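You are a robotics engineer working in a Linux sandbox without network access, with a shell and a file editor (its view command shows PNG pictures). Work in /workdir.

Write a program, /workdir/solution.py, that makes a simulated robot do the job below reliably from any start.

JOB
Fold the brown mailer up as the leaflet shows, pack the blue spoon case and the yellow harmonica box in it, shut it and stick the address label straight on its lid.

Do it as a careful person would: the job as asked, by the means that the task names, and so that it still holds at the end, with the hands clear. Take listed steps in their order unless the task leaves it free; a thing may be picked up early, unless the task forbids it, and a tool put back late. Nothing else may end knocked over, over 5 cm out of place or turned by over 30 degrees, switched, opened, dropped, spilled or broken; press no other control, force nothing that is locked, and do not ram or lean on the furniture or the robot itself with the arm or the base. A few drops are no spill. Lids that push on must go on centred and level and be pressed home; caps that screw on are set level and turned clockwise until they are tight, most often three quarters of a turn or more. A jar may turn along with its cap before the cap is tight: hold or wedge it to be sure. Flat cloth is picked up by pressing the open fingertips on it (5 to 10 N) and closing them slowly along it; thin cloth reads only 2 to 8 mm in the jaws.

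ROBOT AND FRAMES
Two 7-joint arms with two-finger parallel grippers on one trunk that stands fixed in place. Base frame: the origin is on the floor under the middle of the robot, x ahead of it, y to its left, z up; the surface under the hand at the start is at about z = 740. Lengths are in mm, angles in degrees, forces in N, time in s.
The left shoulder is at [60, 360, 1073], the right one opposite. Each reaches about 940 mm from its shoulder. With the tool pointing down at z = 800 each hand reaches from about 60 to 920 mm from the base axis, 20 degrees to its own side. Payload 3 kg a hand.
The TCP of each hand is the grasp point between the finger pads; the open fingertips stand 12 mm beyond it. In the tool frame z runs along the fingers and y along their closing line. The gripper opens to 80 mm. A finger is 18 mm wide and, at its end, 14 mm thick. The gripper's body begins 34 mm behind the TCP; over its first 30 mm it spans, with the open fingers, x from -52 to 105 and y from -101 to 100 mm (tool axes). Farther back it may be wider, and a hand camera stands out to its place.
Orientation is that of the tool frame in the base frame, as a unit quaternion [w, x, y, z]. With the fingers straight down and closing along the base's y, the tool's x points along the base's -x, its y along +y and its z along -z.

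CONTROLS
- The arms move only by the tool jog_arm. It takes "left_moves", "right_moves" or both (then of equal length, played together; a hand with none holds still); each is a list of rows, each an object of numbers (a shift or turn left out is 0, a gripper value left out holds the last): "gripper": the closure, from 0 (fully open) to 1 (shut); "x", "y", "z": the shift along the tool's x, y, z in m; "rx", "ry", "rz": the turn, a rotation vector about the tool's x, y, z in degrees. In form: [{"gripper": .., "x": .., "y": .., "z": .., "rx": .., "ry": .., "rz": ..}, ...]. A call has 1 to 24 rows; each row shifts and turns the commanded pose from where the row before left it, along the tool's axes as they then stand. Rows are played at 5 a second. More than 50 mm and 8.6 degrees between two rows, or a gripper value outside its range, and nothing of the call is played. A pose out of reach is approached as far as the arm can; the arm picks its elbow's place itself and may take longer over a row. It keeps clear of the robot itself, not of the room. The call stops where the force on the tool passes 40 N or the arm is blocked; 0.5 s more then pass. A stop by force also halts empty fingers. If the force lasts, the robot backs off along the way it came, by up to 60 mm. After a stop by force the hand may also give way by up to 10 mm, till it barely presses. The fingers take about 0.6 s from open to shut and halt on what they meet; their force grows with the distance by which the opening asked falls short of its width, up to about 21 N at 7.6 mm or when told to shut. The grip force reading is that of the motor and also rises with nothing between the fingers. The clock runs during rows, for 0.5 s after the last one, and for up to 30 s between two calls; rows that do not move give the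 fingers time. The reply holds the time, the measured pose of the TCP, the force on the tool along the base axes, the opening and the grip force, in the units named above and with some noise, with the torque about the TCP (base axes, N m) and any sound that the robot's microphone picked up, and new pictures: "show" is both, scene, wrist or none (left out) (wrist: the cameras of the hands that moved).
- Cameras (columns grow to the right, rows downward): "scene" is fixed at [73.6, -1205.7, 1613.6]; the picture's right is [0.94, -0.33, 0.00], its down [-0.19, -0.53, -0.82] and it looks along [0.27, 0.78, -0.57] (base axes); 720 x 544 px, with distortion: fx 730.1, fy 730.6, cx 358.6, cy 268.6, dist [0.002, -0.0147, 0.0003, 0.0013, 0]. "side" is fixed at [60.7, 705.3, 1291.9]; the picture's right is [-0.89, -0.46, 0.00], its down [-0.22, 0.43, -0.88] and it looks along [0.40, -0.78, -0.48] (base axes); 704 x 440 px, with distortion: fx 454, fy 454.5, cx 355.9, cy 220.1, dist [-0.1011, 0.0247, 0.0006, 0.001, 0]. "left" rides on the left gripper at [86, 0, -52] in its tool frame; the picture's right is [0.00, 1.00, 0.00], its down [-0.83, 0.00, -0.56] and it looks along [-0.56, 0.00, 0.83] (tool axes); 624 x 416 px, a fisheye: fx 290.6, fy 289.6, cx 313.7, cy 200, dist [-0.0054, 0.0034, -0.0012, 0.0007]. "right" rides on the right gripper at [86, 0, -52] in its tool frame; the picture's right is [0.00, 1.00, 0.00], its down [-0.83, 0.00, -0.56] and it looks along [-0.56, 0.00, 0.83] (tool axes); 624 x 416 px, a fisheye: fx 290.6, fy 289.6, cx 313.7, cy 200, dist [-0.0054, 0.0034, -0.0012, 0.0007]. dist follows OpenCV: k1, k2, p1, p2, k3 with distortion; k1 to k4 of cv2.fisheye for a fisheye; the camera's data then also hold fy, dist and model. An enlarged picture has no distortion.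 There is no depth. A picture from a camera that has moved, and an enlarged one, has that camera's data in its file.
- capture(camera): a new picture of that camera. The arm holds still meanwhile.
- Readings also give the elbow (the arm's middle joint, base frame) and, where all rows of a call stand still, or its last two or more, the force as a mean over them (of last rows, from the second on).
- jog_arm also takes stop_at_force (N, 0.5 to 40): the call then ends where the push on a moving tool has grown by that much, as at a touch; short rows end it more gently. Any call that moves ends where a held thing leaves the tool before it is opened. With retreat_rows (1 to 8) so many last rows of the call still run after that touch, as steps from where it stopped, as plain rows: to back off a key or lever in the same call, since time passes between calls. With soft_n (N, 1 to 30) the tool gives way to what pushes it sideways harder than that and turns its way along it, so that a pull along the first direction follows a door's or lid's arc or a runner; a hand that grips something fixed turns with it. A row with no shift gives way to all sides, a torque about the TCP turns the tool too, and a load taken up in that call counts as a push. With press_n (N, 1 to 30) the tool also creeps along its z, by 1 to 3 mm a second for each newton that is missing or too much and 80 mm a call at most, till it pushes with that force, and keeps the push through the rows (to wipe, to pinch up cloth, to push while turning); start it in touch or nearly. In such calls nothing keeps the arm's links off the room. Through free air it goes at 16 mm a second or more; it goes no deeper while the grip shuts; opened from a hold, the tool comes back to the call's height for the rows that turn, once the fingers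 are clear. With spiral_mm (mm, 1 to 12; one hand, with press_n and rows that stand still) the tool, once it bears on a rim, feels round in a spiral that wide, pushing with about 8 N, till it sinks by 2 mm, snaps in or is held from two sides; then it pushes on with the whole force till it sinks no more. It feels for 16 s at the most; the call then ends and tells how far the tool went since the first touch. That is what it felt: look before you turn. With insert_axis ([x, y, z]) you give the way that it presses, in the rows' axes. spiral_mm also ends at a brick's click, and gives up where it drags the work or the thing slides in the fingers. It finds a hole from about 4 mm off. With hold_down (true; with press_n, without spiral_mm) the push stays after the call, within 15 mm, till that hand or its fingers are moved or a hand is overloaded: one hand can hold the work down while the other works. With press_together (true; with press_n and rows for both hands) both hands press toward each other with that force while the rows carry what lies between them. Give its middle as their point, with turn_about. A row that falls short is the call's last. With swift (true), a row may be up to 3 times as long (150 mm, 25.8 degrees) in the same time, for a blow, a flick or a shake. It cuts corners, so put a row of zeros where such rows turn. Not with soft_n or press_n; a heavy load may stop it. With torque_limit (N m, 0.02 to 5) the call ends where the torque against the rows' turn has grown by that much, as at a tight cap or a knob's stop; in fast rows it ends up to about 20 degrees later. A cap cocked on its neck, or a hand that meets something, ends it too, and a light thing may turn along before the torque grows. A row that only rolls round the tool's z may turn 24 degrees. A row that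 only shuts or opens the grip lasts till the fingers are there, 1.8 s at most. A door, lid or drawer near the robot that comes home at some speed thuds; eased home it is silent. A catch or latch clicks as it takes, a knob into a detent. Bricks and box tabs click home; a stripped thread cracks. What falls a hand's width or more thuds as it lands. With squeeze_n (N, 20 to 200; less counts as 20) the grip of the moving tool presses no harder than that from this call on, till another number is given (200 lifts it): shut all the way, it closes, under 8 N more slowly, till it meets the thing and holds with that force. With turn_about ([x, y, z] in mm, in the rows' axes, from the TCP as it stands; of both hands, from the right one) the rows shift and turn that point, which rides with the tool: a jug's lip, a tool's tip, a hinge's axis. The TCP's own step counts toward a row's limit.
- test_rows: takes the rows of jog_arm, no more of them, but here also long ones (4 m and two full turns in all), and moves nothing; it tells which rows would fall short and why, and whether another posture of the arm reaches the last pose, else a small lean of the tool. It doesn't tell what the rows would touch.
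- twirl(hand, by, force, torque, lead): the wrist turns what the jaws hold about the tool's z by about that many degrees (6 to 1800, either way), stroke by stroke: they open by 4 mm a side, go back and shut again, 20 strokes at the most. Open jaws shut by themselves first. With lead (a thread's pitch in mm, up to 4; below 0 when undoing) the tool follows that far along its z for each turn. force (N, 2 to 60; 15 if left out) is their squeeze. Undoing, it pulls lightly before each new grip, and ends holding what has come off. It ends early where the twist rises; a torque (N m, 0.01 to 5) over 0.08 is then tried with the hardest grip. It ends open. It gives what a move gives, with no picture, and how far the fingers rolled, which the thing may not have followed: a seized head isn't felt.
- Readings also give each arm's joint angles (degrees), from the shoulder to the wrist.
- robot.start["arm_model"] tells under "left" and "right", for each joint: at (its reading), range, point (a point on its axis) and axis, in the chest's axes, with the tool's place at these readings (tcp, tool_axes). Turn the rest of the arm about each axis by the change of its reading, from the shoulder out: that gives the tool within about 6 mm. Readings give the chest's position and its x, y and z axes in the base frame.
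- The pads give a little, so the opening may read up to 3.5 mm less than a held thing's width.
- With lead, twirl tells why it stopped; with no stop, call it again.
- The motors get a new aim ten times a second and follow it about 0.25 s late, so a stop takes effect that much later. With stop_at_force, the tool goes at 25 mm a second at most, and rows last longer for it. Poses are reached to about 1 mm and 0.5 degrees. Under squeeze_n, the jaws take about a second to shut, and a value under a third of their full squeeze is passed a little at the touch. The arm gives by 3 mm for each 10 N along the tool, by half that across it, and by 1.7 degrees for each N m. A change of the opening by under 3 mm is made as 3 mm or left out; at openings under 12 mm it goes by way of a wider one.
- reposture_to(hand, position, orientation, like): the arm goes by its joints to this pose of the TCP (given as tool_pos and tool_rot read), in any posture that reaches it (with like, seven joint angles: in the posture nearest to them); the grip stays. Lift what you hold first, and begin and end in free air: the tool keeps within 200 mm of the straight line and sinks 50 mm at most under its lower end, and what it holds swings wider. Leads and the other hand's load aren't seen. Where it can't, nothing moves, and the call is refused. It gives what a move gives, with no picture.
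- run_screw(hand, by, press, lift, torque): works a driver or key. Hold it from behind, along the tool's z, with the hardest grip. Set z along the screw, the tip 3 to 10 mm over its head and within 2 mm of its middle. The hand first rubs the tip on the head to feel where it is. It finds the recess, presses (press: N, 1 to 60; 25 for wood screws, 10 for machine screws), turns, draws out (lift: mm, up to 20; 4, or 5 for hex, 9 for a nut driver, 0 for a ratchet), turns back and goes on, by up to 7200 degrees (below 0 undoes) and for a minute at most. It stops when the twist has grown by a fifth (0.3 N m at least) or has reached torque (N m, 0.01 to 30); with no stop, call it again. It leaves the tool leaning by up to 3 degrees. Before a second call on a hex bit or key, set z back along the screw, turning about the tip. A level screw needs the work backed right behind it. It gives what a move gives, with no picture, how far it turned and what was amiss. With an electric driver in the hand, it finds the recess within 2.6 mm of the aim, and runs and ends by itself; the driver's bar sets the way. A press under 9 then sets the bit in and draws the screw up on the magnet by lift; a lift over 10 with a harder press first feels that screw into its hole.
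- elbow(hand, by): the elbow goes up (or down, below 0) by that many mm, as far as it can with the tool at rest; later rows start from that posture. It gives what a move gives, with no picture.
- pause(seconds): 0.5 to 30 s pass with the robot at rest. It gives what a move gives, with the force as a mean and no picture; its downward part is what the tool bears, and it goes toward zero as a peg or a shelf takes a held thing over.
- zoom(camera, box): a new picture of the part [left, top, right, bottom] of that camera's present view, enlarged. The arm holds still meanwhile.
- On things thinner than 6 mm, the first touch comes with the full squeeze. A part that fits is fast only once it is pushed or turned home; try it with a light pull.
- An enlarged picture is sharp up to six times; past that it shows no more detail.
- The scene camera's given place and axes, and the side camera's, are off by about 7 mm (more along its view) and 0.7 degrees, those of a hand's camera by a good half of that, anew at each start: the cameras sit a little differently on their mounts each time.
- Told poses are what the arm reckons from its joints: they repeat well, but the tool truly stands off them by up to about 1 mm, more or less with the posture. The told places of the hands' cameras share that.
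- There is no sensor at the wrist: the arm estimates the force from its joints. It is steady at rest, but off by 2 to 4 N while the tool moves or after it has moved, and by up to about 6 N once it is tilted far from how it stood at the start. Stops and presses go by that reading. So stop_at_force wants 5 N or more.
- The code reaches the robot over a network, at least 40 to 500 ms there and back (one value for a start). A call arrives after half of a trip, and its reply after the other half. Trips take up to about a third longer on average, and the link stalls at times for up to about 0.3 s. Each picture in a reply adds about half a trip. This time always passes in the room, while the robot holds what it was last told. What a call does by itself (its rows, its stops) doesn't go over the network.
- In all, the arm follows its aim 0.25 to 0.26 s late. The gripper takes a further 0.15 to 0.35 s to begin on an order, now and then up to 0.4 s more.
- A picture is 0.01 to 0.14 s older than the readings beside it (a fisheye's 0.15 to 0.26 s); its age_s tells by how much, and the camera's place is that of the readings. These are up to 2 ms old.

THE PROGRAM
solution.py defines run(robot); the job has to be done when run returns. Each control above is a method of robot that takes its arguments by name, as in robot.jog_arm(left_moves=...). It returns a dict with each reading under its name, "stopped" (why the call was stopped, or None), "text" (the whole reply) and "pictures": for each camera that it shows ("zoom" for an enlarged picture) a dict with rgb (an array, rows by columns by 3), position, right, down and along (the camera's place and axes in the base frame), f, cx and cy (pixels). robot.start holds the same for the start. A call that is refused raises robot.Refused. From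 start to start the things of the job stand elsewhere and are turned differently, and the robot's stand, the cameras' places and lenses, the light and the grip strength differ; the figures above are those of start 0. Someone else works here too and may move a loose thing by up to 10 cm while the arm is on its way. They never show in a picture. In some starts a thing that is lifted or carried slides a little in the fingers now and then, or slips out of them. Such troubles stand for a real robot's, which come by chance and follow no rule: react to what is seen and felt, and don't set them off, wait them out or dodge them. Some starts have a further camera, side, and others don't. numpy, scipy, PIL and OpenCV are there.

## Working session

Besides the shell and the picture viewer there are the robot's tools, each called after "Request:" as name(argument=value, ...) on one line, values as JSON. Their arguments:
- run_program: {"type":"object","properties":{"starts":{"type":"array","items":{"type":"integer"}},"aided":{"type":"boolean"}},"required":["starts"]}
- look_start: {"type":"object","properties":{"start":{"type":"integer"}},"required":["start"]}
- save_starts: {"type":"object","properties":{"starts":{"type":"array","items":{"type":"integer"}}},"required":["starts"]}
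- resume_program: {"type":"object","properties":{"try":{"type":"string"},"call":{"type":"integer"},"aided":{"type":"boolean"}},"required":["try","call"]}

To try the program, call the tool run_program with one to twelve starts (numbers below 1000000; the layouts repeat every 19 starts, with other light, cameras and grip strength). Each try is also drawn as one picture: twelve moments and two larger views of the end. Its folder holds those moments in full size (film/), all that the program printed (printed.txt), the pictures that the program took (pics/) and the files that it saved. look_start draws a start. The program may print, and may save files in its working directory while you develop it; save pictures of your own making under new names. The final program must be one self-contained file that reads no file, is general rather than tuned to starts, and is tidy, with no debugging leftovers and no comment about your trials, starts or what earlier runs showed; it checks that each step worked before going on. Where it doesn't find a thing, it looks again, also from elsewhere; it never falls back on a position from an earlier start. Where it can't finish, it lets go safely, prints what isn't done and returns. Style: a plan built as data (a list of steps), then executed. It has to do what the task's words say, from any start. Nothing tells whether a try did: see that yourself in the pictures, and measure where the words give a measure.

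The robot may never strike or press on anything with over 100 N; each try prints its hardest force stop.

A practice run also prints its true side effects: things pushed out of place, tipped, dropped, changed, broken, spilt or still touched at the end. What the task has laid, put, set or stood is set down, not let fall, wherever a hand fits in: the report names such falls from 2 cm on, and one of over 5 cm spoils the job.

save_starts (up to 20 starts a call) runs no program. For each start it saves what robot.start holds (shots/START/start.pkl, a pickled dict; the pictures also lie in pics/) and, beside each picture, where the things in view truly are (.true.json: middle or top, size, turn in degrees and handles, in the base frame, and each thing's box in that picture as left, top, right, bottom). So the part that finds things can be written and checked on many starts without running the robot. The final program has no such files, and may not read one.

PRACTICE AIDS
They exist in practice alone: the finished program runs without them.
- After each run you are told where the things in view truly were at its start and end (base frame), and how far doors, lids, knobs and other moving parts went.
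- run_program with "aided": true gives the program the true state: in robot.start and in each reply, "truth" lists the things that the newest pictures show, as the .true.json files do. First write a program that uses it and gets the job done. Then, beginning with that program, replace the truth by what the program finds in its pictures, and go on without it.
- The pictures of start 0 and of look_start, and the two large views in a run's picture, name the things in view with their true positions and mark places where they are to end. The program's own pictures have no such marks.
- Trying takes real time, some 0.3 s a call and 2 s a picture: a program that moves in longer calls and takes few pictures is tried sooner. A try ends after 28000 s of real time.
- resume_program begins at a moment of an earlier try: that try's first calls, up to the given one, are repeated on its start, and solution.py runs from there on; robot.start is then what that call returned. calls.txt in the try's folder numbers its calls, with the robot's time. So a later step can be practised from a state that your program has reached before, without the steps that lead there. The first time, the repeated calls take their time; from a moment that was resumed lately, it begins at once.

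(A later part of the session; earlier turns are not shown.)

```bash
cd /workdir; cat v2/c_sight.py
```

```text
# ---------------------------------------------------------------- shapes

Panel = namedtuple("Panel", "outline parent point axis", defaults=(None, None, None))


class Shape:
    """Flat panels joined by creases. They stand out in `tint`."""

    def __init__(self, name, tint, panels, thickness=0.0):
        self.name, self.tint, self.thickness = name, tint, thickness
        self.panels = {key: panel._replace(outline=self.dotted(panel.outline)) for key, panel in panels.items()}
        self.owner = np.concatenate([[key] * len(panel.outline) for key, panel in self.panels.items()])

    @staticmethod
    def dotted(corners):
        corners = np.array(corners, float)
        sides = zip(corners, np.roll(corners, -1, 0))
        return np.array([a + (b - a) * t for a, b in sides for t in span(0, 1, 5 / np.linalg.norm(b - a))[:-1]])

    def loops(self, frame, bends, eye):
        """Each panel's outline in the room, on the face that is turned toward the eye."""
        placed, loops = {None: (frame.R, frame.origin)}, []
        for key, panel in self.panels.items():
            R, shift = placed[panel.parent]
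            if bends.get(key):
                bend = turn(*np.multiply(panel.axis, bends[key]))
                R, shift = R @ bend, shift + R @ (panel.point - bend @ panel.point)
            placed[key] = R, shift
            loop = panel.outline @ R.T + shift
            loops.append(loop + R[:, 2] * math.copysign(self.thickness / 2, (eye - loop[0]) @ R[:, 2]))
        return loops


def oblong(u0, u1, v0, v1):
    return [(u0, v0), (u1, v0), (u1, v1), (u0, v1)]


def mailer_panels():
    def across(outline, parent, v):
        return Panel([(a, b, BOARD / 2) for a, b in outline], parent, (0, v, BOARD / 2), (np.sign(v), 0, 0))

    def along(side, outline, parent, u):
        return Panel([(side * a, b, BOARD / 2) for a, b in outline], parent, (side * u, 0, BOARD / 2), (0, -side, 0))

    notch = [(10 * cos(a), 10 * sin(a) - 123) for a in (180, 135, 90, 45, 0)]
    corner = [(88, 247.7), (88, 278), (85, 288.5), (77, 296.5), (66, 299.2)]
    ear = [(100, 66), (160, 66), (160, 104.3), (133, 120.5), (100, 121)]
    tab = [(169.1, 61), (226, 59), (226, 45), (229, 45), (229, 22), (226, 22)]
    wing = [(92, 240.2), (142, 222.2), (142, 182), (138, 169.5), (126.3, 150), (112, 133), (92, 126)]
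    panels = {
        "base": across(oblong(-103.3, 103.3, -64, 64), None, 0),
        "front": across([(-100, -123), *notch, (100, -123), (100, -64), (-100, -64)], "base", -64),
        "back": across(oblong(-100, 100, 64, 123), "base", 64),
        "lid": across(oblong(-92, 92, 123, 247.7), "back", 123),
        "tuck": across(corner + [(-a, b) for a, b in corner[::-1]], "lid", 247.7)}
    for side, name in NAME.items():
        panels.update({
            name + " front ear": along(side, [(a, -b) for a, b in ear], "front", 100),
            name + " back ear": along(side, ear, "back", 100),
            name + " wall": along(side, oblong(103.3, 162.3, -66, 66), "base", 103.3),
            name + " top": along(side, oblong(162.3, 169.1, -61, 61), name + " wall", 162.3),
            name + " inner": along(side, tab + [(a, -b) for a, b in tab[::-1]], name + " top", 169.1),
            name + " wing": along(side, wing, "lid", 92)})
    return panels


def block(name, tint, length, width, height=0.0):
    plan = oblong(-length / 2, length / 2, -width / 2, width / 2)
    faces = {"top": Panel([(u, v, height) for u, v in plan])}
    for k in range(4 if height else 0):
        a, b = plan[k - 1], plan[k]
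        faces[f"side {k}"] = Panel([(*a, 0), (*b, 0), (*b, height), (*a, height)])
    shape = Shape(name, tint, faces)
    shape.width, shape.height = width, height
    return shape


def brown(red, green, blue):
    return np.clip(190 * (red - 0.85 * green) / (green + 40), 0, 60)


def navy(red, green, blue):
    return np.clip(blue - red, 0, 25)


def yellow(red, green, blue):
    return np.maximum(green - 0.7 * blue, 0)


def white(red, green, blue):
    return blue


MAILER = Shape("the mailer", brown, mailer_panels(), BOARD)
SPOON_CASE = block("the spoon case", navy, 120, 42, 22)
HARMONICA_BOX = block("the harmonica box", yellow, 110, 34, 24)
LABEL = block("the label", white, 66, 95)


# ---------------------------------------------------------------- sight

Fit = namedtuple("Fit", "frame bends support")


class View:
    """One picture of a hand's fisheye; `trims` holds each camera's offset from its told place."""

    def __init__(self, picture, side, trims):
        self.lens, self.side, self.trims = picture, side, trims
        self.rgb = cv2.GaussianBlur(np.asarray(picture["rgb"], np.float32), (0, 0), 0.6)
        self.axes = np.column_stack([picture[key] for key in ("right", "down", "along")])
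        self.eye = np.array(picture["position"], float)

    def pixels(self, points):
        trim = self.trims[self.side]
        x, y, z = np.moveaxis(((points - self.eye) @ self.axes - trim[:3]) @ turn(*trim[3:]), -1, 0)
        off = np.hypot(x, y) + 1e-9
        angle = np.minimum(np.arctan2(off, z), 1.6)
        scale = angle * np.polyval([*self.lens["dist"][::-1], 1], angle ** 2) / off
        return np.stack([self.lens["cx"] + self.lens["f"] * x * scale,
                         self.lens["cy"] + self.lens["fy"] * y * scale], -1)

    @staticmethod
    def sample(image, pixels):
        pixels = pixels.astype(np.float32)
        return cv2.remap(image, pixels[..., 0], pixels[..., 1], cv2.INTER_LINEAR, borderValue=(np.nan,) * 3)

    def tinted(self, shape):
        """The picture in the shape's tint, with print and creases smoothed away."""
        return cv2.morphologyEx(shape.tint(*cv2.split(self.rgb)), cv2.MORPH_CLOSE, np.ones((7, 7), np.uint8))

    def surfaces(self, mailer):
        """1 where the picture shows card, -1 where it shows the table, whose colour is taken beside the mailer."""
        red, green, blue = np.moveaxis(cv2.GaussianBlur(self.rgb, (0, 0), 1.0) + 4, -1, 0)
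        warmth, chill = np.log(red / green), np.log(blue / green)
        beside = cv2.dilate(mailer, np.ones((31, 31))) > cv2.dilate(mailer, np.ones((9, 9)))
        if not beside.any():
            return 0 * mailer
        warmth, chill = warmth - np.percentile(warmth[beside], 35), chill - np.median(chill[beside])
        burnt = red > 0.92 * np.percentile(red, 99.8)
        table = (warmth < 0.07) & (chill < 0.2) & ~burnt
        card = (burnt | (warmth > 0.17)) & (warmth < 0.6) & (chill < 0.1)
        return np.float32(card) - table

    def face(self, frame, margin):
        """The print on the frame's plane, a pixel to the mm, as large as the label and a margin round it."""
        u, v = np.meshgrid(np.arange(-33 - margin, 34 + margin), np.arange(-47 - margin, 48 + margin))
        grey = np.nan_to_num(self.sample(self.rgb[..., 1], self.pixels(frame.world(np.dstack([u, v, 0 * u])))))
        return cv2.GaussianBlur(grey, (0, 0), 1) / (cv2.GaussianBlur(grey, (0, 0), 5) + 1)

    def cover(self, loops):
        mask = np.zeros(self.rgb.shape[:2], np.uint8)
        for loop in loops:
            cv2.fillPoly(mask, [np.round(self.pixels(loop) * 8).astype(np.int32)], 1, shift=3)
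        return mask.astype(np.float32)

    def edges(self, shape, frame, bends, reach):
        """For the shape's silhouette: its points' numbers, their normals, and the edge seen near each."""
        loops = shape.loops(frame, bends, self.eye)
        rings = [self.pixels(loop) for loop in loops]
        spots = np.concatenate(rings)
        normals = np.concatenate([np.roll(ring, 1, 0) - np.roll(ring, -1, 0) for ring in rings])[:, ::-1] * (1, -1)
        normals /= np.linalg.norm(normals, axis=1, keepdims=True) + 1e-9
        line = lambda steps: spots[:, None] + normals[:, None] * np.reshape(steps, (1, -1, 1))
        covered = self.sample(self.cover(loops), line([-5, -2.5, 2.5, 5])) @ np.array([0.25, 0.25, -0.25, -0.25])
        normals *= np.sign(np.nan_to_num(covered))[:, None]
        steps = np.arange(-reach - 2, reach + 2.1, 0.5)
        profile = self.sample(self.tinted(shape), line(steps))
        drop = np.nan_to_num(profile[:, :-6] - profile[:, 6:])
        peak = np.clip(drop.argmax(1), 1, drop.shape[1] - 2)
        before, top, after = (drop[np.arange(len(drop)), peak + k] for k in (-1, 0, 1))
        found = steps[peak + 3] + 0.25 * (after - before) / np.maximum(2 * top - before - after, 1e-3)
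        found[(top < 7) | (top < np.maximum(before, after))] = np.nan
        chosen = np.flatnonzero(np.abs(covered) > 0.45)
        return chosen, normals[chosen], (spots + normals * found[:, None])[chosen]


def fit(views, shape, frame, bends=None, loose=None, trim=False, reaches=(12, 8, 5, 3, 3)):
    """Lay the shape's silhouette on the pictures by its place, its turn and what is named in `loose`
    (bends, or "z" for its height, each with its spread); with `trim`, also by the cameras' offsets."""
    bends, loose = bends or {}, loose or {}
    spread = np.array([30, 30, 10, 1, *loose.values(), *([3, 3, 3, 0.4, 0.4, 0.4] * 2 if trim else [])], float)

    def posed(x):
        change = dict(zip(loose, x[4:]))
        if trim:
            views[0].trims.update({LEFT: x[-12:-6], RIGHT: x[-6:]})
        return (frame.at(x[0], x[1], change.get("z", 0), x[2]),
                {key: bends.get(key, 0) + change.get(key, 0) for key in shape.panels})

    def misses(x):
        place = posed(x)
        return np.concatenate([((seen - view.pixels(np.concatenate(shape.loops(*place, view.eye))[chosen]))
                                * normals).sum(1) - x[3] for view, (chosen, normals, seen) in zip(views, edges)])

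    x = np.zeros(len(spread))
    for reach in reaches:
        edges = [view.edges(shape, *posed(x), reach) for view in views]
        soft = reach / 4
        x = least_squares(lambda x: np.r_[soft * np.arctan(np.nan_to_num(misses(x)) / soft), x / spread],
                          x, x_scale=spread, max_nfev=8).x
    hits = np.abs(np.nan_to_num(misses(x), nan=9)) < 1.5
    owners = np.concatenate([shape.owner[chosen] for chosen, _, _ in edges])
    support = {key: hits[owners == key].mean() for key in shape.panels if (owners == key).sum() >= 5}
    return Fit(*posed(x), {**support, "all": hits.sum() / max(len(hits), 30)})


def nearby(view, shape, frame, bends):
    """The place within 12 cm of the frame at which the shape's silhouette stands out most."""
    chosen, normals, _ = view.edges(shape, frame, bends, 2)
    points = frame.local(np.concatenate(shape.loops(frame, bends, view.eye))[chosen])
    image, astride = view.tinted(shape), normals[:, None] * [[-5], [5]]

    def contrast(place):
        return np.nansum(view.sample(image, view.pixels(place.world(points))[:, None] + astride) @ np.float32([1, -1]))

    shifts = span(-120, 120, 6)
    return max((frame.at(u, v, 0, yaw) for u, v, yaw in itertools.product(shifts, shifts, span(-18, 18, 6))),
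               key=contrast)


def recognise(view, face, frame):
    """The frame near the given one, and in its plane, where the picture shows this face; or None."""
    scores = {yaw: cv2.matchTemplate(view.face(frame.at(0, 0, 0, yaw), 25), face, cv2.TM_CCOEFF_NORMED)
              for yaw in span(-30, 30, 1)}
    yaw = max(scores, key=lambda yaw: scores[yaw].max())
    _, score, _, corner = cv2.minMaxLoc(scores[yaw])
    shift = np.array(corner) - np.array(scores[yaw].shape[::-1]) // 2
    #@ print('      face %.2f' % score, shift, yaw)
    return frame.at(0, 0, 0, yaw).at(*shift) if score > 0.45 else None


CELL = 4.0
GRID = np.stack(np.meshgrid(np.arange(140, 1000, CELL), np.arange(-760, 640, CELL)), -1)
REACH = (GRID[..., 0] > 250) & (GRID[..., 0] < 720)


def plan_view(view, image, z):
    """The image as it falls on the level plane z above the table, over GRID."""
    return view.sample(image, view.pixels(np.dstack([GRID, np.full(GRID.shape[:2], TABLE + z)])))


def stencil(outlines, radius):
    """The outlines (x, y about the middle) drawn in cells."""
    half = math.ceil(radius / CELL)
    mask = np.zeros((2 * half + 1,) * 2, np.uint8)
    for outline in outlines:
        cv2.fillPoly(mask, [np.round((outline[:, :2] / CELL + half) * 8).astype(np.int32)], 1, shift=3)
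    return mask


def candidates(views, shape, z, period, allowed=True):
    """For each view, the two places on the plane z where the shape's outline stands out most; best first."""
    flat = shape.loops(Frame(0, 0, 0), {}, UP * 2000)
    radius = np.linalg.norm(np.concatenate(flat)[:, :2], axis=1).max() + 5 * CELL
    top = np.concatenate(flat)[:, 2].max() - TABLE
    kernels = {}
    for yaw in np.arange(0, period, 6.0):
        inside = stencil([loop @ turn(z=yaw).T for loop in flat], radius)
        rim = inside - cv2.erode(inside, np.ones((9, 9), np.uint8))
        ring = cv2.dilate(inside, np.ones((7, 7), np.uint8)) - inside
        kernels[yaw] = np.float32(rim / rim.sum() - ring / ring.sum())
    found = []
    for view in views:
        image = plan_view(view, view.tinted(shape), z + top)
        seen = np.isfinite(image)
        image[~seen] = np.nanmedian(image)
        scores = np.array([cv2.filter2D(image, -1, kernel) * (seen & allowed) for kernel in kernels.values()])
        for _ in range(2):
            k, row, column = np.unravel_index(scores.argmax(), scores.shape)
            found.append((scores.max(), Frame(*GRID[row, column], list(kernels)[k], z), view))
            scores[:, np.linalg.norm(GRID - GRID[row, column], axis=-1) < radius] = 0
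    return [(frame, view) for _, frame, view in sorted(found, key=lambda entry: -entry[0])]
```

```bash
cd /workdir; for s in 54 62; do echo "#### $s"; sed 's/ q[-0-9,]*//g' runs/089_start$s/log.txt | awk '/^== 7 /{f=1} f' | cut -c1-210 | head -48; done
```

```text
#### 54
== 7 fold the right side (call 166, 331 s) 
[171] righted L(-100 23 39)F(-2 2 5)w3 R(73 -63 47)F(1 -1 0)w3 box(-0 1 2|0|0) back=91
[177] look    sup 0.65 moved(-1 -0|-0.1) back~89 | box(1 0 1|1|0) 
[180] rolled  L(-114 22 37)F(-1 1 4)w3 R(255 -31 100)F(1 -0 1)w0 box(-6 1 43|1|24) lwall=24 fron=87
[184] open    L(-99 23 38)F(-0 2 5)w3 R(110 -30 89)F(-0 -0 3)w60 box(2 4 1|2|0) rinne=14 rtop=29 rwall=90 lwall=9
  TEXT[186] stopped in row 13 (right hand): the held thing left the tool; the commanded pose is now the measured one
[188] 240     L(-101 24 39)F(-0 0 2)w3 R(88 -29 31)F(-1 -1 3)w35 box(-0 3 1|2|0) rinne=48 rtop=99
[190] 250     L(-100 23 39)F(0 -1 1)w3 R(92 -29 30)F(-2 0 2)w26 box(1 3 1|2|0) rinne=59
[193] shut    L(-99 23 39)F(2 -0 2)w3 R(100 -29 36)F(-4 -0 0)w15 box(2 3 3|2|1) rinne=96 rtop=75
[194] z12     L(-100 24 39)F(1 1 1)w3 R(99 -28 32)F(-1 -6 20)w14 box(1 3 1|2|0) rinne=100 rtop=72
[195] z9      L(-100 24 39)F(1 1 1)w3 R(99 -28 31)F(1 -8 27)w14 box(1 3 1|2|0) 
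[196] z7      L(-100 24 39)F(1 2 1)w3 R(99 -28 30)F(-1 -5 28)w14 box(1 3 1|2|0) rinne=102 rtop=71
[197] z6      L(-100 24 39)F(1 1 1)w3 R(99 -28 30)F(1 -6 31)w14 box(1 3 1|2|0) 
[201] shut    L(-100 24 39)F(-1 1 2)w3 R(101 -29 34)F(0 -2 -3)w10 box(1 3 4|1|1) rinne=110
[202] z12     L(-100 24 39)F(-1 2 0)w3 R(100 -29 30)F(3 -6 14)w9 box(-0 3 1|2|0) rinne=101 rtop=79
  TEXT[203] heard: click, click
[203] z8      L(-101 24 39)F(-1 3 0)w3 R(100 -28 29)F(4 -9 23)w9 box(-0 3 1|2|0) rinne=100 rtop=80
[206] seated  L(-101 24 39)F(-0 1 2)w3 R(100 -28 28)F(0 -5 15)w16 box(-0 3 1|2|0) rinne=91 rtop=89
[213] look    sup 0.51 moved(-1 5|1.3) | box(2 -2 2|0|0) 
== 8 fold the left side (call 213, 417 s) 
[217] pinch   L(-99 21 39)F(2 1 1)w3 R(75 -64 46)F(-1 -0 2)w3 box(2 -1 2|0|0) 
[223] look    sup 0.46 moved(6 1|0.6) | box(-4 -0 2|-0|0) fron=90
[226] rolled  L(-257 -29 100)F(-0 0 2)w0 R(90 -66 56)F(0 0 0)w3 box(7 -1 44|-0|24) 
[230] open    L(-112 -28 89)F(-1 1 3)w61 R(69 -65 46)F(-1 0 1)w3 box(-3 1 1|-0|0) linne=13 ltop=29 lwall=90
[233] 240     L(-90 -28 30)F(-4 1 1)w36 R(69 -65 46)F(2 -0 -1)w3 box(-3 -0 2|-0|0) linne=48 ltop=99
[235] 250     L(-94 -28 29)F(-1 0 0)w27 R(69 -65 46)F(1 -1 -1)w3 box(-3 -0 2|-0|0) linne=59
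[238] shut    L(-100 -28 36)F(-2 -1 1)w17 R(69 -65 47)F(2 -0 -1)w3 box(-4 1 4|-0|1) linne=91 ltop=78
fold the left side: the left wall is not in the jaws
   at ['fold_second_side:1028', 'fold_side:996', 'require:41']
[239] FAILED  L(-100 -28 36)F(-2 -1 1)w17 R(69 -65 47)F(2 -0 -1)w3 box(-4 1 4|-0|1) linne=94 ltop=76
[249] look    sup 0.43 moved(-6 2|-0.6) | box(3 -2 1|0|0) linne=54 ltop=57 lwall=52
[253] pinch   L(-135 20 242)F(1 -2 -0)w80 R(76 -64 47)F(1 -1 1)w3 box(1 0 2|0|0) 
[257] look    sup 0.39 moved(-0 1|-0.9) | box(1 -1 2|1|0) 
[260] rolled  L(-255 -30 102)F(-0 1 2)w0 R(100 -64 55)F(-2 -1 5)w3 box(11 -2 43|1|24) 
[264] open    L(-111 -30 88)F(-1 -0 2)w60 R(78 -64 48)F(0 0 -1)w3 box(2 -2 2|1|0) 
fold the left side: an arm fell short of its pose
   at ['fold_second_side:1028', 'fold_side:986', 'go:182']
[266] FAILED  L(-104 -26 72)F(-24 -3 29)w59 R(83 -65 49)F(12 -1 2)w3 box(8 -1 2|-1|0) lbear=87 linne=-20 ltop=133 lwall=41
[276] look    sup 0.45 moved(-1 -1|0.8) | box(3 -1 1|0|0) lbear=89 linne=5 ltop=75
[280] pinch   L(-139 22 242)F(1 1 0)w79 R(76 -64 47)F(0 -2 1)w3 box(-1 -0 2|0|0) 
[284] look    sup 0.44 moved(-8 -1|0.6) | box(7 0 2|-0|0) 
[287] rolled  L(-256 -28 101)F(-2 0 1)w0 R(104 -64 54)F(-2 -2 10)w3 box(16 0 43|-0|24) 
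[291] open    L(-111 -28 88)F(-1 -1 0)w60 R(84 -64 47)F(0 -0 0)w3 box(8 1 2|-0|0) linne=11
  TEXT[293] stopped in row 5 (left hand): the force on the tool passed its limit at 42 N (the readings are from after the stop); the commanded pose is now the measured one
fold the left side: stopped in row 5 (left hand): the force on the tool passed its limit at 42 N (the readings are from after the stop); the commanded pose is now the measured one
   at ['fold_second_side:1028', 'fold_side:987', 'go:182']
[294] FAILED  L(-103 -25 67)F(-3 -2 6)w55 R(89 -64 48)F(3 -1 0)w3 box(13 2 2|-1|0) lbear=86 linne=7 ltop=116 lwall=27
Not done: fold the left side; lay the lid back; fold the right wing; fold the left wing; pack the spoon case; push it to the back; pack the harmonica box; crease the tuck flap; shut the lid; lay the label on th
#### 62
== 7 fold the right side (call 182, 325 s) 
[187] righted L(-100 23 39)F(-2 2 0)w3 R(74 -64 47)F(1 0 -0)w3 box(-1 -0 2|-0|0) back=90
[194] look    sup 0.68 moved(1 1|0.0) back~90 | box(-0 -1 1|-0|0) fron=87
[197] rolled  L(-116 23 38)F(-0 -1 4)w3 R(254 -29 101)F(1 -0 1)w0 box(-8 1 42|1|23) lwall=23
[201] open    L(-101 24 39)F(-1 1 3)w3 R(111 -28 90)F(-0 -0 3)w60 box(-2 -2 1|-1|0) rwall=90 rtop=26 rinne=13 lwall=9
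[204] 240     L(-100 23 39)F(0 1 2)w3 R(88 -28 31)F(-0 -1 2)w36 box(-2 -1 1|-1|0) rtop=99 rinne=50
[206] 250     L(-100 23 39)F(1 -1 2)w3 R(92 -28 30)F(-2 0 1)w26 box(-0 -1 1|-1|0) rinne=61
[209] shut    L(-100 23 39)F(3 -0 2)w3 R(99 -28 36)F(-3 0 0)w13 box(1 -1 3|-0|1) rtop=72 rinne=101
[210] z12     L(-100 23 39)F(3 -0 2)w3 R(98 -27 33)F(1 -5 19)w13 box(-0 -1 1|-0|0) rtop=70 rinne=104
[211] z8      L(-100 23 39)F(3 0 2)w3 R(99 -27 31)F(3 -5 25)w12 box(-0 -1 1|-0|0) rinne=106
[212] z6      L(-100 23 39)F(3 0 1)w3 R(99 -27 31)F(3 -6 30)w12 box(-0 -1 1|-0|0) 
[216] shut    L(-100 23 39)F(-1 -0 2)w3 R(100 -27 35)F(1 0 -1)w9 box(-0 -0 3|-0|1) rinne=110
[217] z12     L(-100 23 39)F(-1 1 1)w3 R(99 -27 32)F(6 -5 18)w9 box(-1 -0 1|-0|0) rtop=74 rinne=106
  TEXT[218] heard: click, click
[218] z8      L(-101 23 39)F(-2 1 2)w3 R(99 -27 29)F(5 -6 24)w9 box(-1 -0 1|-0|0) rtop=83 rinne=97
[221] seated  L(-100 23 39)F(-2 0 2)w3 R(99 -27 29)F(3 -5 17)w16 box(-1 -0 1|-0|0) rtop=89 rinne=92
[228] look    sup 0.55 moved(-1 1|-0.2) | box(-0 -2 2|0|0) 
== 8 fold the left side (call 228, 399 s) 
[232] pinch   L(-100 21 39)F(-0 -1 1)w3 R(76 -64 47)F(-1 0 -1)w3 box(1 -2 2|0|0) fron=90
[238] look    sup 0.57 moved(3 0|0.2) | box(-3 -2 2|-0|0) 
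[241] rolled  L(-255 -28 102)F(-1 -1 -1)w0 R(94 -65 55)F(1 -0 0)w3 box(7 -2 45|-0|24) 
[245] open    L(-112 -28 89)F(-0 -2 2)w60 R(73 -65 47)F(-1 -0 3)w3 box(-2 -2 1|-0|0) lwall=90 linne=12 ltop=29
[248] 240     L(-88 -28 31)F(-1 -0 3)w36 R(73 -65 47)F(2 -2 2)w3 box(-1 -2 1|-0|0) linne=46 ltop=99
[250] 250     L(-93 -28 30)F(-1 1 3)w26 R(73 -65 47)F(2 -2 1)w3 box(-2 -2 2|-0|0) linne=59
[253] shut    L(-99 -29 37)F(-1 -0 -2)w16 R(73 -65 48)F(-0 -1 3)w3 box(-3 -2 3|-0|1) linne=91 ltop=78
fold the left side: the left wall is not in the jaws
   at ['fold_second_side:1028', 'fold_side:996', 'require:41']
[254] FAILED  L(-99 -29 37)F(-1 -0 -2)w16 R(73 -65 48)F(-0 -1 3)w3 box(-3 -2 3|-0|1) 
[265] look    sup 0.53 moved(-3 -0|-0.4) | box(1 -1 1|0|0) lwall=52 linne=48 ltop=56
[269] pinch   L(-137 19 242)F(-0 0 -1)w80 R(76 -64 48)F(1 0 -0)w3 box(-2 -2 2|0|0) 
[273] look    sup 0.36 moved(-2 1|-0.1) | box(0 -3 2|0|0) 
[276] rolled  L(-256 -28 101)F(-2 -0 -1)w0 R(99 -64 54)F(-1 1 1)w3 box(9 -2 44|0|24) 
[280] open    L(-112 -29 89)F(-2 -1 2)w60 R(78 -64 48)F(1 -2 5)w3 box(1 -2 1|0|0) lwall=46
  TEXT[281] stopped in row 10 (left hand): the force on the tool passed its limit at 42 N (the readings are from after the stop); the commanded pose is now the measured one
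fold the left side: stopped in row 10 (left hand): the force on the tool passed its limit at 42 N (the readings are from after the stop); the commanded pose is now the measured one
   at ['fold_second_side:1028', 'fold_side:986', 'go:182']
[282] FAILED  L(-105 -26 74)F(-2 -2 1)w57 R(83 -65 48)F(3 1 1)w3 box(6 -2 2|-1|0) lwall=38 linne=1 ltop=117
[291] look    sup 0.50 moved(3 1|-0.5) | box(2 -1 1|-0|0) lwall=40 linne=6 ltop=72
[295] pinch   L(-144 17 242)F(1 0 -1)w78 R(74 -63 47)F(-1 -1 -0)w3 box(-3 -1 2|1|0) 
[299] look    sup 0.37 moved(-6 -0|0.8) | box(3 -1 2|0|0) 
[302] rolled  L(-256 -29 102)F(-1 -2 -2)w0 R(100 -65 52)F(0 -1 2)w3 box(11 -1 43|0|24) 
[306] open    L(-112 -29 89)F(-1 -1 2)w60 R(80 -64 47)F(-1 -1 -1)w3 box(3 -0 2|-1|0) lwall=0 linne=12 ltop=85
[309] 240     L(-86 -29 34)F(9 -3 6)w34 R(77 -64 47)F(-9 1 -2)w3 box(0 -0 3|-1|1) lwall=-3 linne=126 ltop=21
[311] 250     L(-91 -30 33)F(8 -3 6)w24 R(78 -64 47)F(-5 1 -1)w3 box(1 1 2|-1|0) linne=115 ltop=28
[314] shut    L(-101 -29 37)F(1 -1 -0)w5 R(79 -64 47)F(-0 0 0)w3 box(2 -0 2|-1|0) lwall=8 linne=74 ltop=37 lfear=85
fold the left side: the left wall is not in the jaws
   at ['fold_second_side:1028', 'fold_side:996', 'require:41']
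[315] FAILED  L(-101 -29 37)F(1 -1 -0)w5 R(79 -64 47)F(-0 0 0)w3 box(2 -0 2|-1|0) 
```

```bash
cd /workdir; for d in runs/089_start* runs/086_start*; do echo -n "${d#runs/}: "; sed 's/ q[-0-9,]*//g' $d/log.txt | awk '/^== 7 /{h="R"} /^== 8 /{h="L"; printf " || "} /^== 9 /{exit} / shut  /{ for(i=1;i<=NF;i++){ if ($i ~ "^"h"\\(") {f=i} }; match($0, h"\\([^)]*\\)F\\([^)]*\\)w[0-9]*"); s=substr($0,RSTART,RLENGTH); sub(/.*w/,"w",s); printf "%s ", s} /heard: click/{ if (h) printf "CLICK "}'; echo; done
```

```text
089_start50: w9 CLICK  || w9 CLICK 
089_start51: 
089_start52: w9 CLICK w9  || w9 CLICK 
089_start53: w13 CLICK  || w15 w4 
089_start54: w15 w10 CLICK  || w17 
089_start55: w11 CLICK  || w11 CLICK 
089_start56: 
089_start62: w13 w9 CLICK  || w16 w5 
089_start65: w9 CLICK  || w9 CLICK 
089_start68: w13 CLICK  || w13 CLICK 
086_start42: w10 w10 CLICK  || w9 CLICK 
086_start43: 
086_start44: w9 CLICK  || w9 CLICK 
086_start45: w14 w9 CLICK  || w15 w9 CLICK 
086_start46: 
086_start47: w10 CLICK  || w9 CLICK 
086_start48: w9 CLICK  || w9 CLICK 
086_start49: 
```

```bash
cd /workdir; for s in 53 51; do echo "#### $s"; sed 's/ q[-0-9,]*//g' runs/089_start$s/log.txt | awk '/^== 4 /{f=1} f' | grep -v 'shows' | cut -c1-190 | head -44; done
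```

```text
#### 53
== 4 raise the back wall (call 93, 145 s) 
      site [396. -64.] blocked 4
[104] under   L(-45 -9 17)F(-3 -2 13)w70 R(86 260 53)F(2 1 1)w0 box(-2 0 1|-0|0) fron=86
[108] over    L(-44 -9 17)F(-2 -0 14)w70 R(73 5 200)F(-1 1 2)w0 box(-2 1 1|-0|0) back=106 lid=9
[117] look    sup 0.58 moved(-1 2|0.6) back~54 lid~3 | box(-1 -0 1|-1|0) back=56 lid=1
== 5 turn in the right ears (call 117, 197 s) 
      site [ 520. -120.] blocked 0
[121] pinch   L(-76 -63 47)F(-2 -2 -0)w3 R(141 42 242)F(-1 1 1)w80 box(-2 2 2|0|0) fron=90
      via [396.1 -62.8] -89 [ 458.2 -116.4] [ 520. -120.] cost 58 instead of 103
[126] look    sup 0.53 moved(-2 1|0.6) back~49 lid~4 | box(-0 1 2|-1|0) back=52
[131] ear     L(-74 -63 47)F(-0 -0 -0)w3 R(70 59 45)F(1 -1 0)w0 box(-0 1 2|-1|0) rbear=156 back=46
[137] ear     L(-74 -63 47)F(-2 -1 -1)w3 R(70 -29 46)F(2 1 1)w0 box(1 1 2|-1|0) rfear=154 rbear=90
[142] look    sup 0.62 moved(1 0|-0.1) back~47 lid~2 | box(-0 1 2|-0|0) rfear=88 back=48
== 6 turn in the left ears (call 142, 246 s) 
      site [ 536. -144.] blocked 2
[149] pinch   L(-201 -30 141)F(-2 -0 -1)w40 R(76 -65 48)F(-1 0 0)w3 box(-1 -1 2|-0|0) 
      via [ 521.2 -119.4] -90 [ 528.6 -131.7] [ 536. -144.] cost 14 instead of 14
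[153] look    sup 0.54 moved(1 -1|0.5) back~48 lid~2 | box(-2 -1 2|-0|0) 
[158] ear     L(-68 59 46)F(-2 -1 -2)w0 R(75 -65 47)F(-0 -1 2)w3 box(-2 0 2|-0|0) lbear=156
[164] ear     L(-70 -30 47)F(-2 -0 -2)w0 R(75 -65 47)F(-1 -1 1)w3 box(-2 -1 2|-0|0) lbear=90 lfear=155
[168] look    sup 0.59 moved(-1 -1|-0.4) back~48 lid~2 | box(-1 2 2|-0|0) lfear=89
== 7 fold the right side (call 168, 296 s) 
[173] righted L(-100 24 39)F(0 -1 2)w3 R(77 -63 47)F(1 1 2)w3 box(0 2 2|-0|0) back=91
[180] look    sup 0.55 moved(0 1|0.3) back~88 | box(-1 0 1|-0|0) fron=87
[184] rolled  L(-116 23 37)F(-1 -0 0)w3 R(255 -28 102)F(0 2 1)w0 box(-8 1 42|1|23) lwall=23
[188] open    L(-101 24 39)F(-3 1 2)w3 R(112 -27 90)F(0 0 2)w60 box(-2 -2 1|-1|0) rwall=90 rtop=24 rinne=13 lwall=9
[191] 240     L(-100 23 39)F(-2 -1 1)w3 R(89 -28 31)F(-1 0 3)w36 box(-1 -1 1|-0|0) rtop=99 rinne=50
[193] 250     L(-100 23 39)F(0 -1 1)w3 R(92 -28 31)F(-2 -0 2)w26 box(-0 0 2|-0|0) rinne=61
[196] shut    L(-100 23 39)F(2 -2 2)w3 R(99 -28 36)F(-4 2 1)w13 box(1 0 3|-0|1) rtop=71 rinne=103
[197] z12     L(-100 23 39)F(1 -0 -0)w3 R(100 -27 33)F(1 -8 23)w9 box(-0 0 1|-0|0) rtop=78 rinne=102
  TEXT[198] heard: click, click
[198] z9      L(-100 23 39)F(0 -0 -0)w3 R(99 -27 32)F(0 -6 28)w9 box(-0 0 1|-0|0) rtop=80 rinne=100
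[201] seated  L(-101 24 39)F(-2 0 1)w3 R(99 -28 28)F(-1 -6 16)w16 box(-0 1 1|-0|0) rtop=89 rinne=90
[208] look    sup 0.45 moved(-1 2|1.0) | box(1 -1 1|-0|0) 
== 8 fold the left side (call 208, 361 s) 
[212] pinch   L(-100 23 39)F(-2 1 -0)w3 R(76 -64 47)F(-0 0 -0)w3 box(2 0 2|-0|0) fron=90
[218] look    sup 0.39 moved(3 1|0.2) | box(-1 -1 2|-1|0) 
[221] rolled  L(-255 -28 101)F(-2 -1 0)w0 R(94 -66 55)F(1 -1 -0)w3 box(8 -2 43|-1|24) 
[225] open    L(-111 -28 88)F(-2 -1 2)w60 R(72 -66 47)F(-2 1 0)w3 box(-1 -0 1|-1|0) lwall=90 linne=13 ltop=29
[228] 240     L(-89 -28 29)F(-4 -0 -2)w35 R(73 -66 47)F(1 -1 1)w3 box(-1 -0 2|-1|0) linne=49 ltop=99
[230] 250     L(-93 -28 29)F(-3 0 -2)w27 R(73 -65 47)F(1 -1 1)w3 box(-1 -0 2|-1|0) linne=59
[233] shut    L(-100 -28 37)F(-3 -2 -2)w15 R(73 -65 48)F(2 -1 2)w3 box(-2 -0 4|-1|1) linne=96 ltop=75
[234] z12     L(-99 -27 32)F(-7 -6 15)w14 R(73 -66 47)F(1 2 -2)w3 box(-1 -0 1|-1|0) linne=101 ltop=71
[235] z8      L(-99 -27 32)F(-10 -9 24)w14 R(73 -66 47)F(2 1 -1)w3 box(-1 -0 1|-1|0) linne=102
#### 51
== 4 raise the back wall (call 95, 175 s) 
      site [424. -60.] blocked 0
[106] under   L(-45 -8 18)F(-3 -1 12)w70 R(88 263 57)F(0 -1 0)w0 box(-1 -16 1|4|0) rfear=-21
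[110] over    L(-45 -8 18)F(-3 -0 12)w70 R(72 8 203)F(-1 1 0)w0 box(-1 -16 1|4|0) 
[118] look    sup 0.19 moved(0 -19|4.3) back~34 lid~4 | box(-1 6 18|0|15) 
[123] look    sup 0.67 moved(-1 -15|3.6) back~0 lid~0 | box(0 2 18|1|15) 
raise the back wall: the back wall does not stand
   at ['raise_back:911', 'require:41']
[124] FAILED  L(-136 47 342)F(0 0 -1)w80 R(144 26 342)F(1 0 -1)w79 box(0 2 18|1|15) 
[131] look    sup 0.33 moved(1 -5|0.6) back~4 lid~-4 | box(-1 7 18|0|15) 
      site [424. -60.] blocked 0
[139] under   L(-45 -10 17)F(-3 -0 16)w70 R(89 264 56)F(5 3 -0)w0 box(-3 5 1|2|0) 
  TEXT[141] stopped in row 11 (left hand): the force on the tool passed its limit at 40 N (the readings are from after the stop); the commanded pose is now the measured one
raise the back wall: stopped in row 11 (left hand): the force on the tool passed its limit at 40 N (the readings are from after the stop); the commanded pose is now the measured one
   at ['raise_back:905', 'go:182', 'move:207']
[142] FAILED  L(-45 -9 18)F(-0 -0 1)w70 R(74 78 209)F(-1 2 -0)w0 box(-10 -15 2|-4|0) lid=7 back=81 fron=80
[152] look    sup 0.10 moved(-91 -106|-11.7) back~46 lid~-7 | box(27 12 37|-7|33) lid=0 back=33 fron=85
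[156] look    sup 0.56 moved(-66 -108|-19.4) back~1 lid~-1 | box(1 9 37|1|33) 
      site [424. -60.] blocked 0
[160] pinch   L(-77 -64 48)F(1 1 1)w3 R(149 199 342)F(-2 0 -0)w79 box(2 -0 2|-0|0) fron=90
      via [284.9  -3. ] -105 [421.2 -49.9] [424. -60.] cost 170 instead of 305
[164] look    sup 0.37 moved(2 -2|-0.3) back~2 lid~-2 | box(1 1 1|0|0) 
[174] under   L(-45 -8 18)F(-1 -1 13)w70 R(88 260 53)F(0 0 0)w0 box(1 1 1|0|0) back=25 fron=87
  TEXT[176] the left wrist leant on something, up to 9 N
  TEXT[177] the left wrist leant on something, up to 9 N
[178] over    L(-44 -9 17)F(2 3 12)w70 R(74 7 201)F(-0 6 4)w0 box(2 -3 1|-7|0) lid=7 back=104 tuck=-6
  TEXT[179] the left wrist leant on something, up to 6 N
[186] look    sup 0.68 moved(0 -1|-5.8) back~50 lid~2 | box(1 -0 1|0|0) lid=0 back=51 tuck=1
== 5 turn in the right ears (call 186, 375 s) 
      site [ 520. -100.] blocked 0
[190] pinch   L(-75 -64 47)F(0 -1 0)w3 R(136 36 242)F(-1 0 -0)w80 box(-1 0 2|0|0) 
      via [420.5 -62.5] -96 [475.1 -92. ] [ 520. -100.] cost 44 instead of 49
[195] look    sup 0.60 moved(-0 -0|-0.1) back~48 lid~3 | box(0 1 2|0|0) 
[200] ear     L(-75 -64 48)F(1 1 -2)w3 R(69 58 44)F(-2 -1 -1)w0 box(-1 1 2|1|0) rbear=153 back=44
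[206] ear     L(-75 -64 48)F(0 0 -0)w3 R(71 -30 46)F(-0 0 0)w0 box(0 0 2|0|0) rbear=89 back=47 rfear=156
[211] look    sup 0.65 moved(-1 0|0.3) back~45 lid~3 | box(1 1 2|-0|0) rfear=90
== 6 turn in the left ears (call 211, 432 s) 
      site [ 536. -148.] blocked 0
[218] pinch   L(-201 -30 142)F(1 -1 0)w40 R(76 -65 47)F(-1 1 -0)w3 box(1 -1 2|-0|0) 
      via [520.1 -99. ] -90 [ 528.  -123.5] [ 536. -148.] cost 22 instead of 22
[222] look    sup 0.69 moved(0 -1|-0.3) back~48 lid~1 | box(-0 1 2|0|0) fron=90
[227] ear     L(-69 58 46)F(-0 -1 -0)w0 R(76 -63 47)F(-1 0 2)w3 box(1 1 2|0|0) back=44 lbear=155
[233] ear     L(-70 -30 47)F(-0 0 1)w0 R(76 -63 47)F(-1 1 1)w3 box(1 -0 2|0|0) lbear=90 lfear=154
[238] look    sup 0.73 moved(1 0|-0.1) back~45 lid~-1 | box(-0 -1 2|0|0) lfear=89
```

```bash
cd /workdir; sed 's/ q[-0-9,]*//g' runs/089_start53/log.txt | awk '/^== 8 /{f=1} f' | grep -v 'shows' | cut -c1-190 | sed -n 10,24p; echo; sed 's/ q[-0-9,]*//g' runs/089_start51/log.txt | awk '/^== 7 /{f=1} f' | grep -v 'shows' | cut -c1-190 | head -12; echo; grep -v shows runs/089_start51/log.txt | awk '/^== 3 /{f=1} /^== 4 /{f=0} f' | cut -c1-200;  echo '### 56'; grep -v shows runs/089_start56/log.txt | awk '/^== 3 /{f=1} f' | cut -c1-200 | head -36
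```

```text
[235] z8      L(-99 -27 32)F(-10 -9 24)w14 R(73 -66 47)F(2 1 -1)w3 box(-1 -0 1|-1|0) linne=102
[236] z5      L(-99 -27 31)F(-11 -10 27)w14 R(73 -66 47)F(2 1 -2)w3 box(-1 -0 1|-1|0) 
[237] z4      L(-99 -27 30)F(-11 -8 27)w14 R(73 -66 47)F(2 2 -2)w3 box(-1 -0 1|-1|0) 
[238] z2      L(-99 -26 29)F(-11 -8 27)w14 R(73 -66 47)F(3 -1 3)w3 box(-0 -0 1|-1|0) ltop=70
fold the left side: an arm fell short of its pose
   at ['fold_second_side:1028', 'fold_side:999', 'go:182']
[240] FAILED  L(-99 -26 29)F(-13 -11 33)w14 R(73 -66 47)F(2 2 -3)w3 box(-0 -0 1|-1|0) linne=103
the left hand could not draw back: an arm fell short of its pose
[252] look    sup 0.29 moved(-4 2|-0.3) | box(2 -2 1|-0|0) linne=108
[257] look    sup 0.42 moved(-3 1|-0.4) | box(1 -2 1|-0|0) 
[261] pinch   L(-138 21 342)F(-2 0 -1)w80 R(74 -63 47)F(-1 -0 1)w3 box(2 1 2|-0|0) linne=63
[264] look    sup 0.29 moved(3 5|-0.4) | box(-2 -3 2|0|0) 
[267] look    sup 0.36 moved(2 4|-0.4) | box(-1 -3 2|0|0) 
[270] rolled  L(-254 -29 100)F(-2 -2 -2)w0 R(93 -66 55)F(-0 -1 7)w3 box(9 -3 43|0|24) lwall=52 ltop=54
[274] open    L(-111 -29 88)F(-4 -2 1)w60 R(72 -67 47)F(1 -1 2)w3 box(0 -3 2|0|0) lwall=46 ltop=59

== 7 fold the right side (call 238, 490 s) 
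  TEXT[240] left hand out of reach, approached as far as the arm can: row 6 (row 6: the arm is stretched; short by 6.0 mm and 0.0 degrees)
fold the right side: an arm fell short of its pose
   at ['fold_first_side:1016', 'take_ear:951', 'go:182']
[241] FAILED  L(-100 80 77)F(1 1 -1)w36 R(75 -63 47)F(-2 0 2)w3 box(-0 0 2|0|0) 
  TEXT[243] left hand out of reach, approached as far as the arm can: row 1 (row 1: the arm is stretched; short by 8.0 mm and 0.0 degrees)
the left hand could not draw back: an arm fell short of its pose
[252] look    sup 0.71 moved(-0 0|0.0) back~43 | box(0 0 2|0|0) 
[256] pinch   L(-139 19 242)F(1 0 -1)w80 R(77 -63 48)F(-1 0 -1)w3 box(0 1 2|0|0) 
  TEXT[258] left hand out of reach, approached as far as the arm can: row 5 (row 5: the arm is stretched; short by 6.0 mm and 0.0 degrees)
fold the right side: an arm fell short of its pose
   at ['fold_first_side:1016', 'take_ear:951', 'go:182']

== 3 crease the back wall (call 69, 122 s) 
      site [424. -60.] blocked 0
[73] pinch   L(-77 -65 47)F(1 0 2)w3 q23,-6,6 R(140 15 242)F(0 -0 -1)w80 q17,6,46 box(0 -1 2|-1|0) fron=90
      via [433.2 -51.9] -92 [428.6 -56. ] [424. -60.] cost 10 instead of 10
[78] look    sup 0.75 moved(0 -0|-0.2) | box(1 -1 2|0|0) 
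[84] held    L(-77 -65 47)F(-1 1 -0)w3 q20,-5,5 R(67 88 17)F(-2 -0 10)w34 q14,-2,41 box(-0 0 2|0|0) 
  TEXT[85] stopped in row 18 (left hand): the held thing left the tool; the commanded pose is now the measured one
[88] lifted  L(-76 49 145)F(-0 0 -1)w0 q37,12,87 R(67 90 18)F(-2 1 0)w34 q14,-2,42 box(-1 3 18|0|14) back=14 fron=88
[95] look    sup 0.58 moved(-1 -6|0.8) back~14 lid~1 | box(0 0 2|0|1) lfear=-20 fron=76
### 56
== 3 crease the back wall (call 69, 100 s) 
      site [436. -40.] blocked 0
[73] pinch   L(-76 -64 47)F(-1 -2 0)w3 q17,5,9 R(141 6 242)F(2 -4 1)w80 q22,3,46 box(-2 1 2|1|0) fron=90
      via [498.1 -46.7] -89 [498.4 -41.1] [436. -40.] cost 56 instead of 66
[77] look    sup 0.61 moved(-1 2|-0.2) | box(-0 -1 2|0|0) 
[82] held    L(-75 -66 47)F(-1 -0 -1)w3 q21,6,4 R(65 88 17)F(3 -5 11)w34 q22,-9,44 box(-0 -1 2|0|0) 
[85] lifted  L(-75 48 146)F(-2 -3 -2)w3 q28,16,90 R(65 89 17)F(2 -3 10)w34 q22,-9,44 box(-0 37 61|0|66) fron=80 back=65
[92] look    sup 0.65 moved(0 -2|0.4) back~27 lid~2 | box(-1 1 2|-0|0) fron=90 back=27
== 4 raise the back wall (call 92, 141 s) 
      site [436. -40.] blocked 0
[102] under   L(-45 -8 18)F(-3 -0 15)w70 q55,-103,48 R(86 261 53)F(1 -3 1)w0 q27,34,33 box(-1 1 1|-0|0) fron=85 back=25
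  TEXT[104] the left wrist leant on something, up to 5 N | stopped in row 16 (left hand): the force on the tool passed its limit at 40 N (the readings are from after the st
raise the back wall: stopped in row 16 (left hand): the force on the tool passed its limit at 40 N (the readings are from after the stop); the commanded pose is now the measured one
   at ['raise_back:905', 'go:182', 'move:207']
[105] FAILED  L(-44 -9 18)F(-2 -2 0)w70 q55,-103,48 R(73 25 205)F(0 -3 0)w0 q44,69,41 box(-2 -11 1|-6|0) back=96 lid=7
[116] look    sup 0.52 moved(-46 -88|-20.8) back~37 lid~-0 | box(-2 -1 2|-0|0) back=37 lid=-0
      site [436. -40.] blocked 0
[120] pinch   L(-76 -64 48)F(-1 -1 -0)w3 q30,36,3 R(136 166 242)F(2 -3 -1)w80 q24,7,46 box(-2 -0 2|-0|1) fron=89
      via [347.3   5.8] -111 [493.1 -36.2] [436. -40.] cost 491 instead of 1252
[124] look    sup 0.59 moved(-2 -1|-0.1) back~34 lid~3 | box(-0 1 3|0|1) 
[134] under   L(-45 -9 18)F(-4 -2 13)w70 q-17,-74,6 R(92 263 55)F(8 -0 3)w0 q21,41,37 box(-9 8 1|9|0) fron=85 rwing=4
[138] over    L(-45 -8 18)F(-4 -2 13)w70 q-17,-75,6 R(73 5 199)F(1 -3 1)w0 q31,70,39 box(-10 9 1|11|0) back=40 rwing=2
[146] look    sup 0.62 moved(-10 9|10.6) back~39 lid~2 | box(-0 -0 1|-1|0) 
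raise the back wall: the back wall does not stand
   at ['raise_back:911', 'require:41']
[147] FAILED  L(-126 34 242)F(0 -1 -0)w80 q28,5,46 R(150 -17 241)F(0 -2 -0)w80 q25,7,45 box(-0 -0 1|-1|0) 
[153] look    sup 0.58 moved(0 -0|-0.0) | box(-1 -0 1|-1|0) 
      site [436. -40.] blocked 0
[157] pinch   L(-77 -64 47)F(-2 1 -0)w3 q18,-8,2 R(137 -6 242)F(0 -2 -2)w80 q25,6,46 box(-1 1 2|0|0) fron=90
      via [444.3 -28.5] -79 [512.6 -34.9] [436. -40.] cost 83 instead of 159
[161] look    sup 0.58 moved(-1 0|-0.1) back~38 lid~3 | box(-0 -0 2|0|0) 
  TEXT[171] stopped in row 8 (left hand): the force on the tool passed its limit at 40 N (the readings are from after the stop); the commanded pose is now the measured one
raise the back wall: stopped in row 8 (left hand): the force on the tool passed its limit at 40 N (the readings are from after the stop); the commanded pose is now the measured one
   at ['raise_back:903', 'go:182', 'move:207']
[172] FAILED  L(-47 -9 18)F(-1 -1 0)w70 q148,-50,-2 R(92 263 56)F(0 -2 0)w0 q22,38,38 box(-10 6 1|10|0) fron=85
Not done: raise the back wall; turn in the right ears; turn in the left ears; fold the right side; fold the left side; lay the lid back; fold the right wing; fold the left wing; pack the spoon case; p
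```

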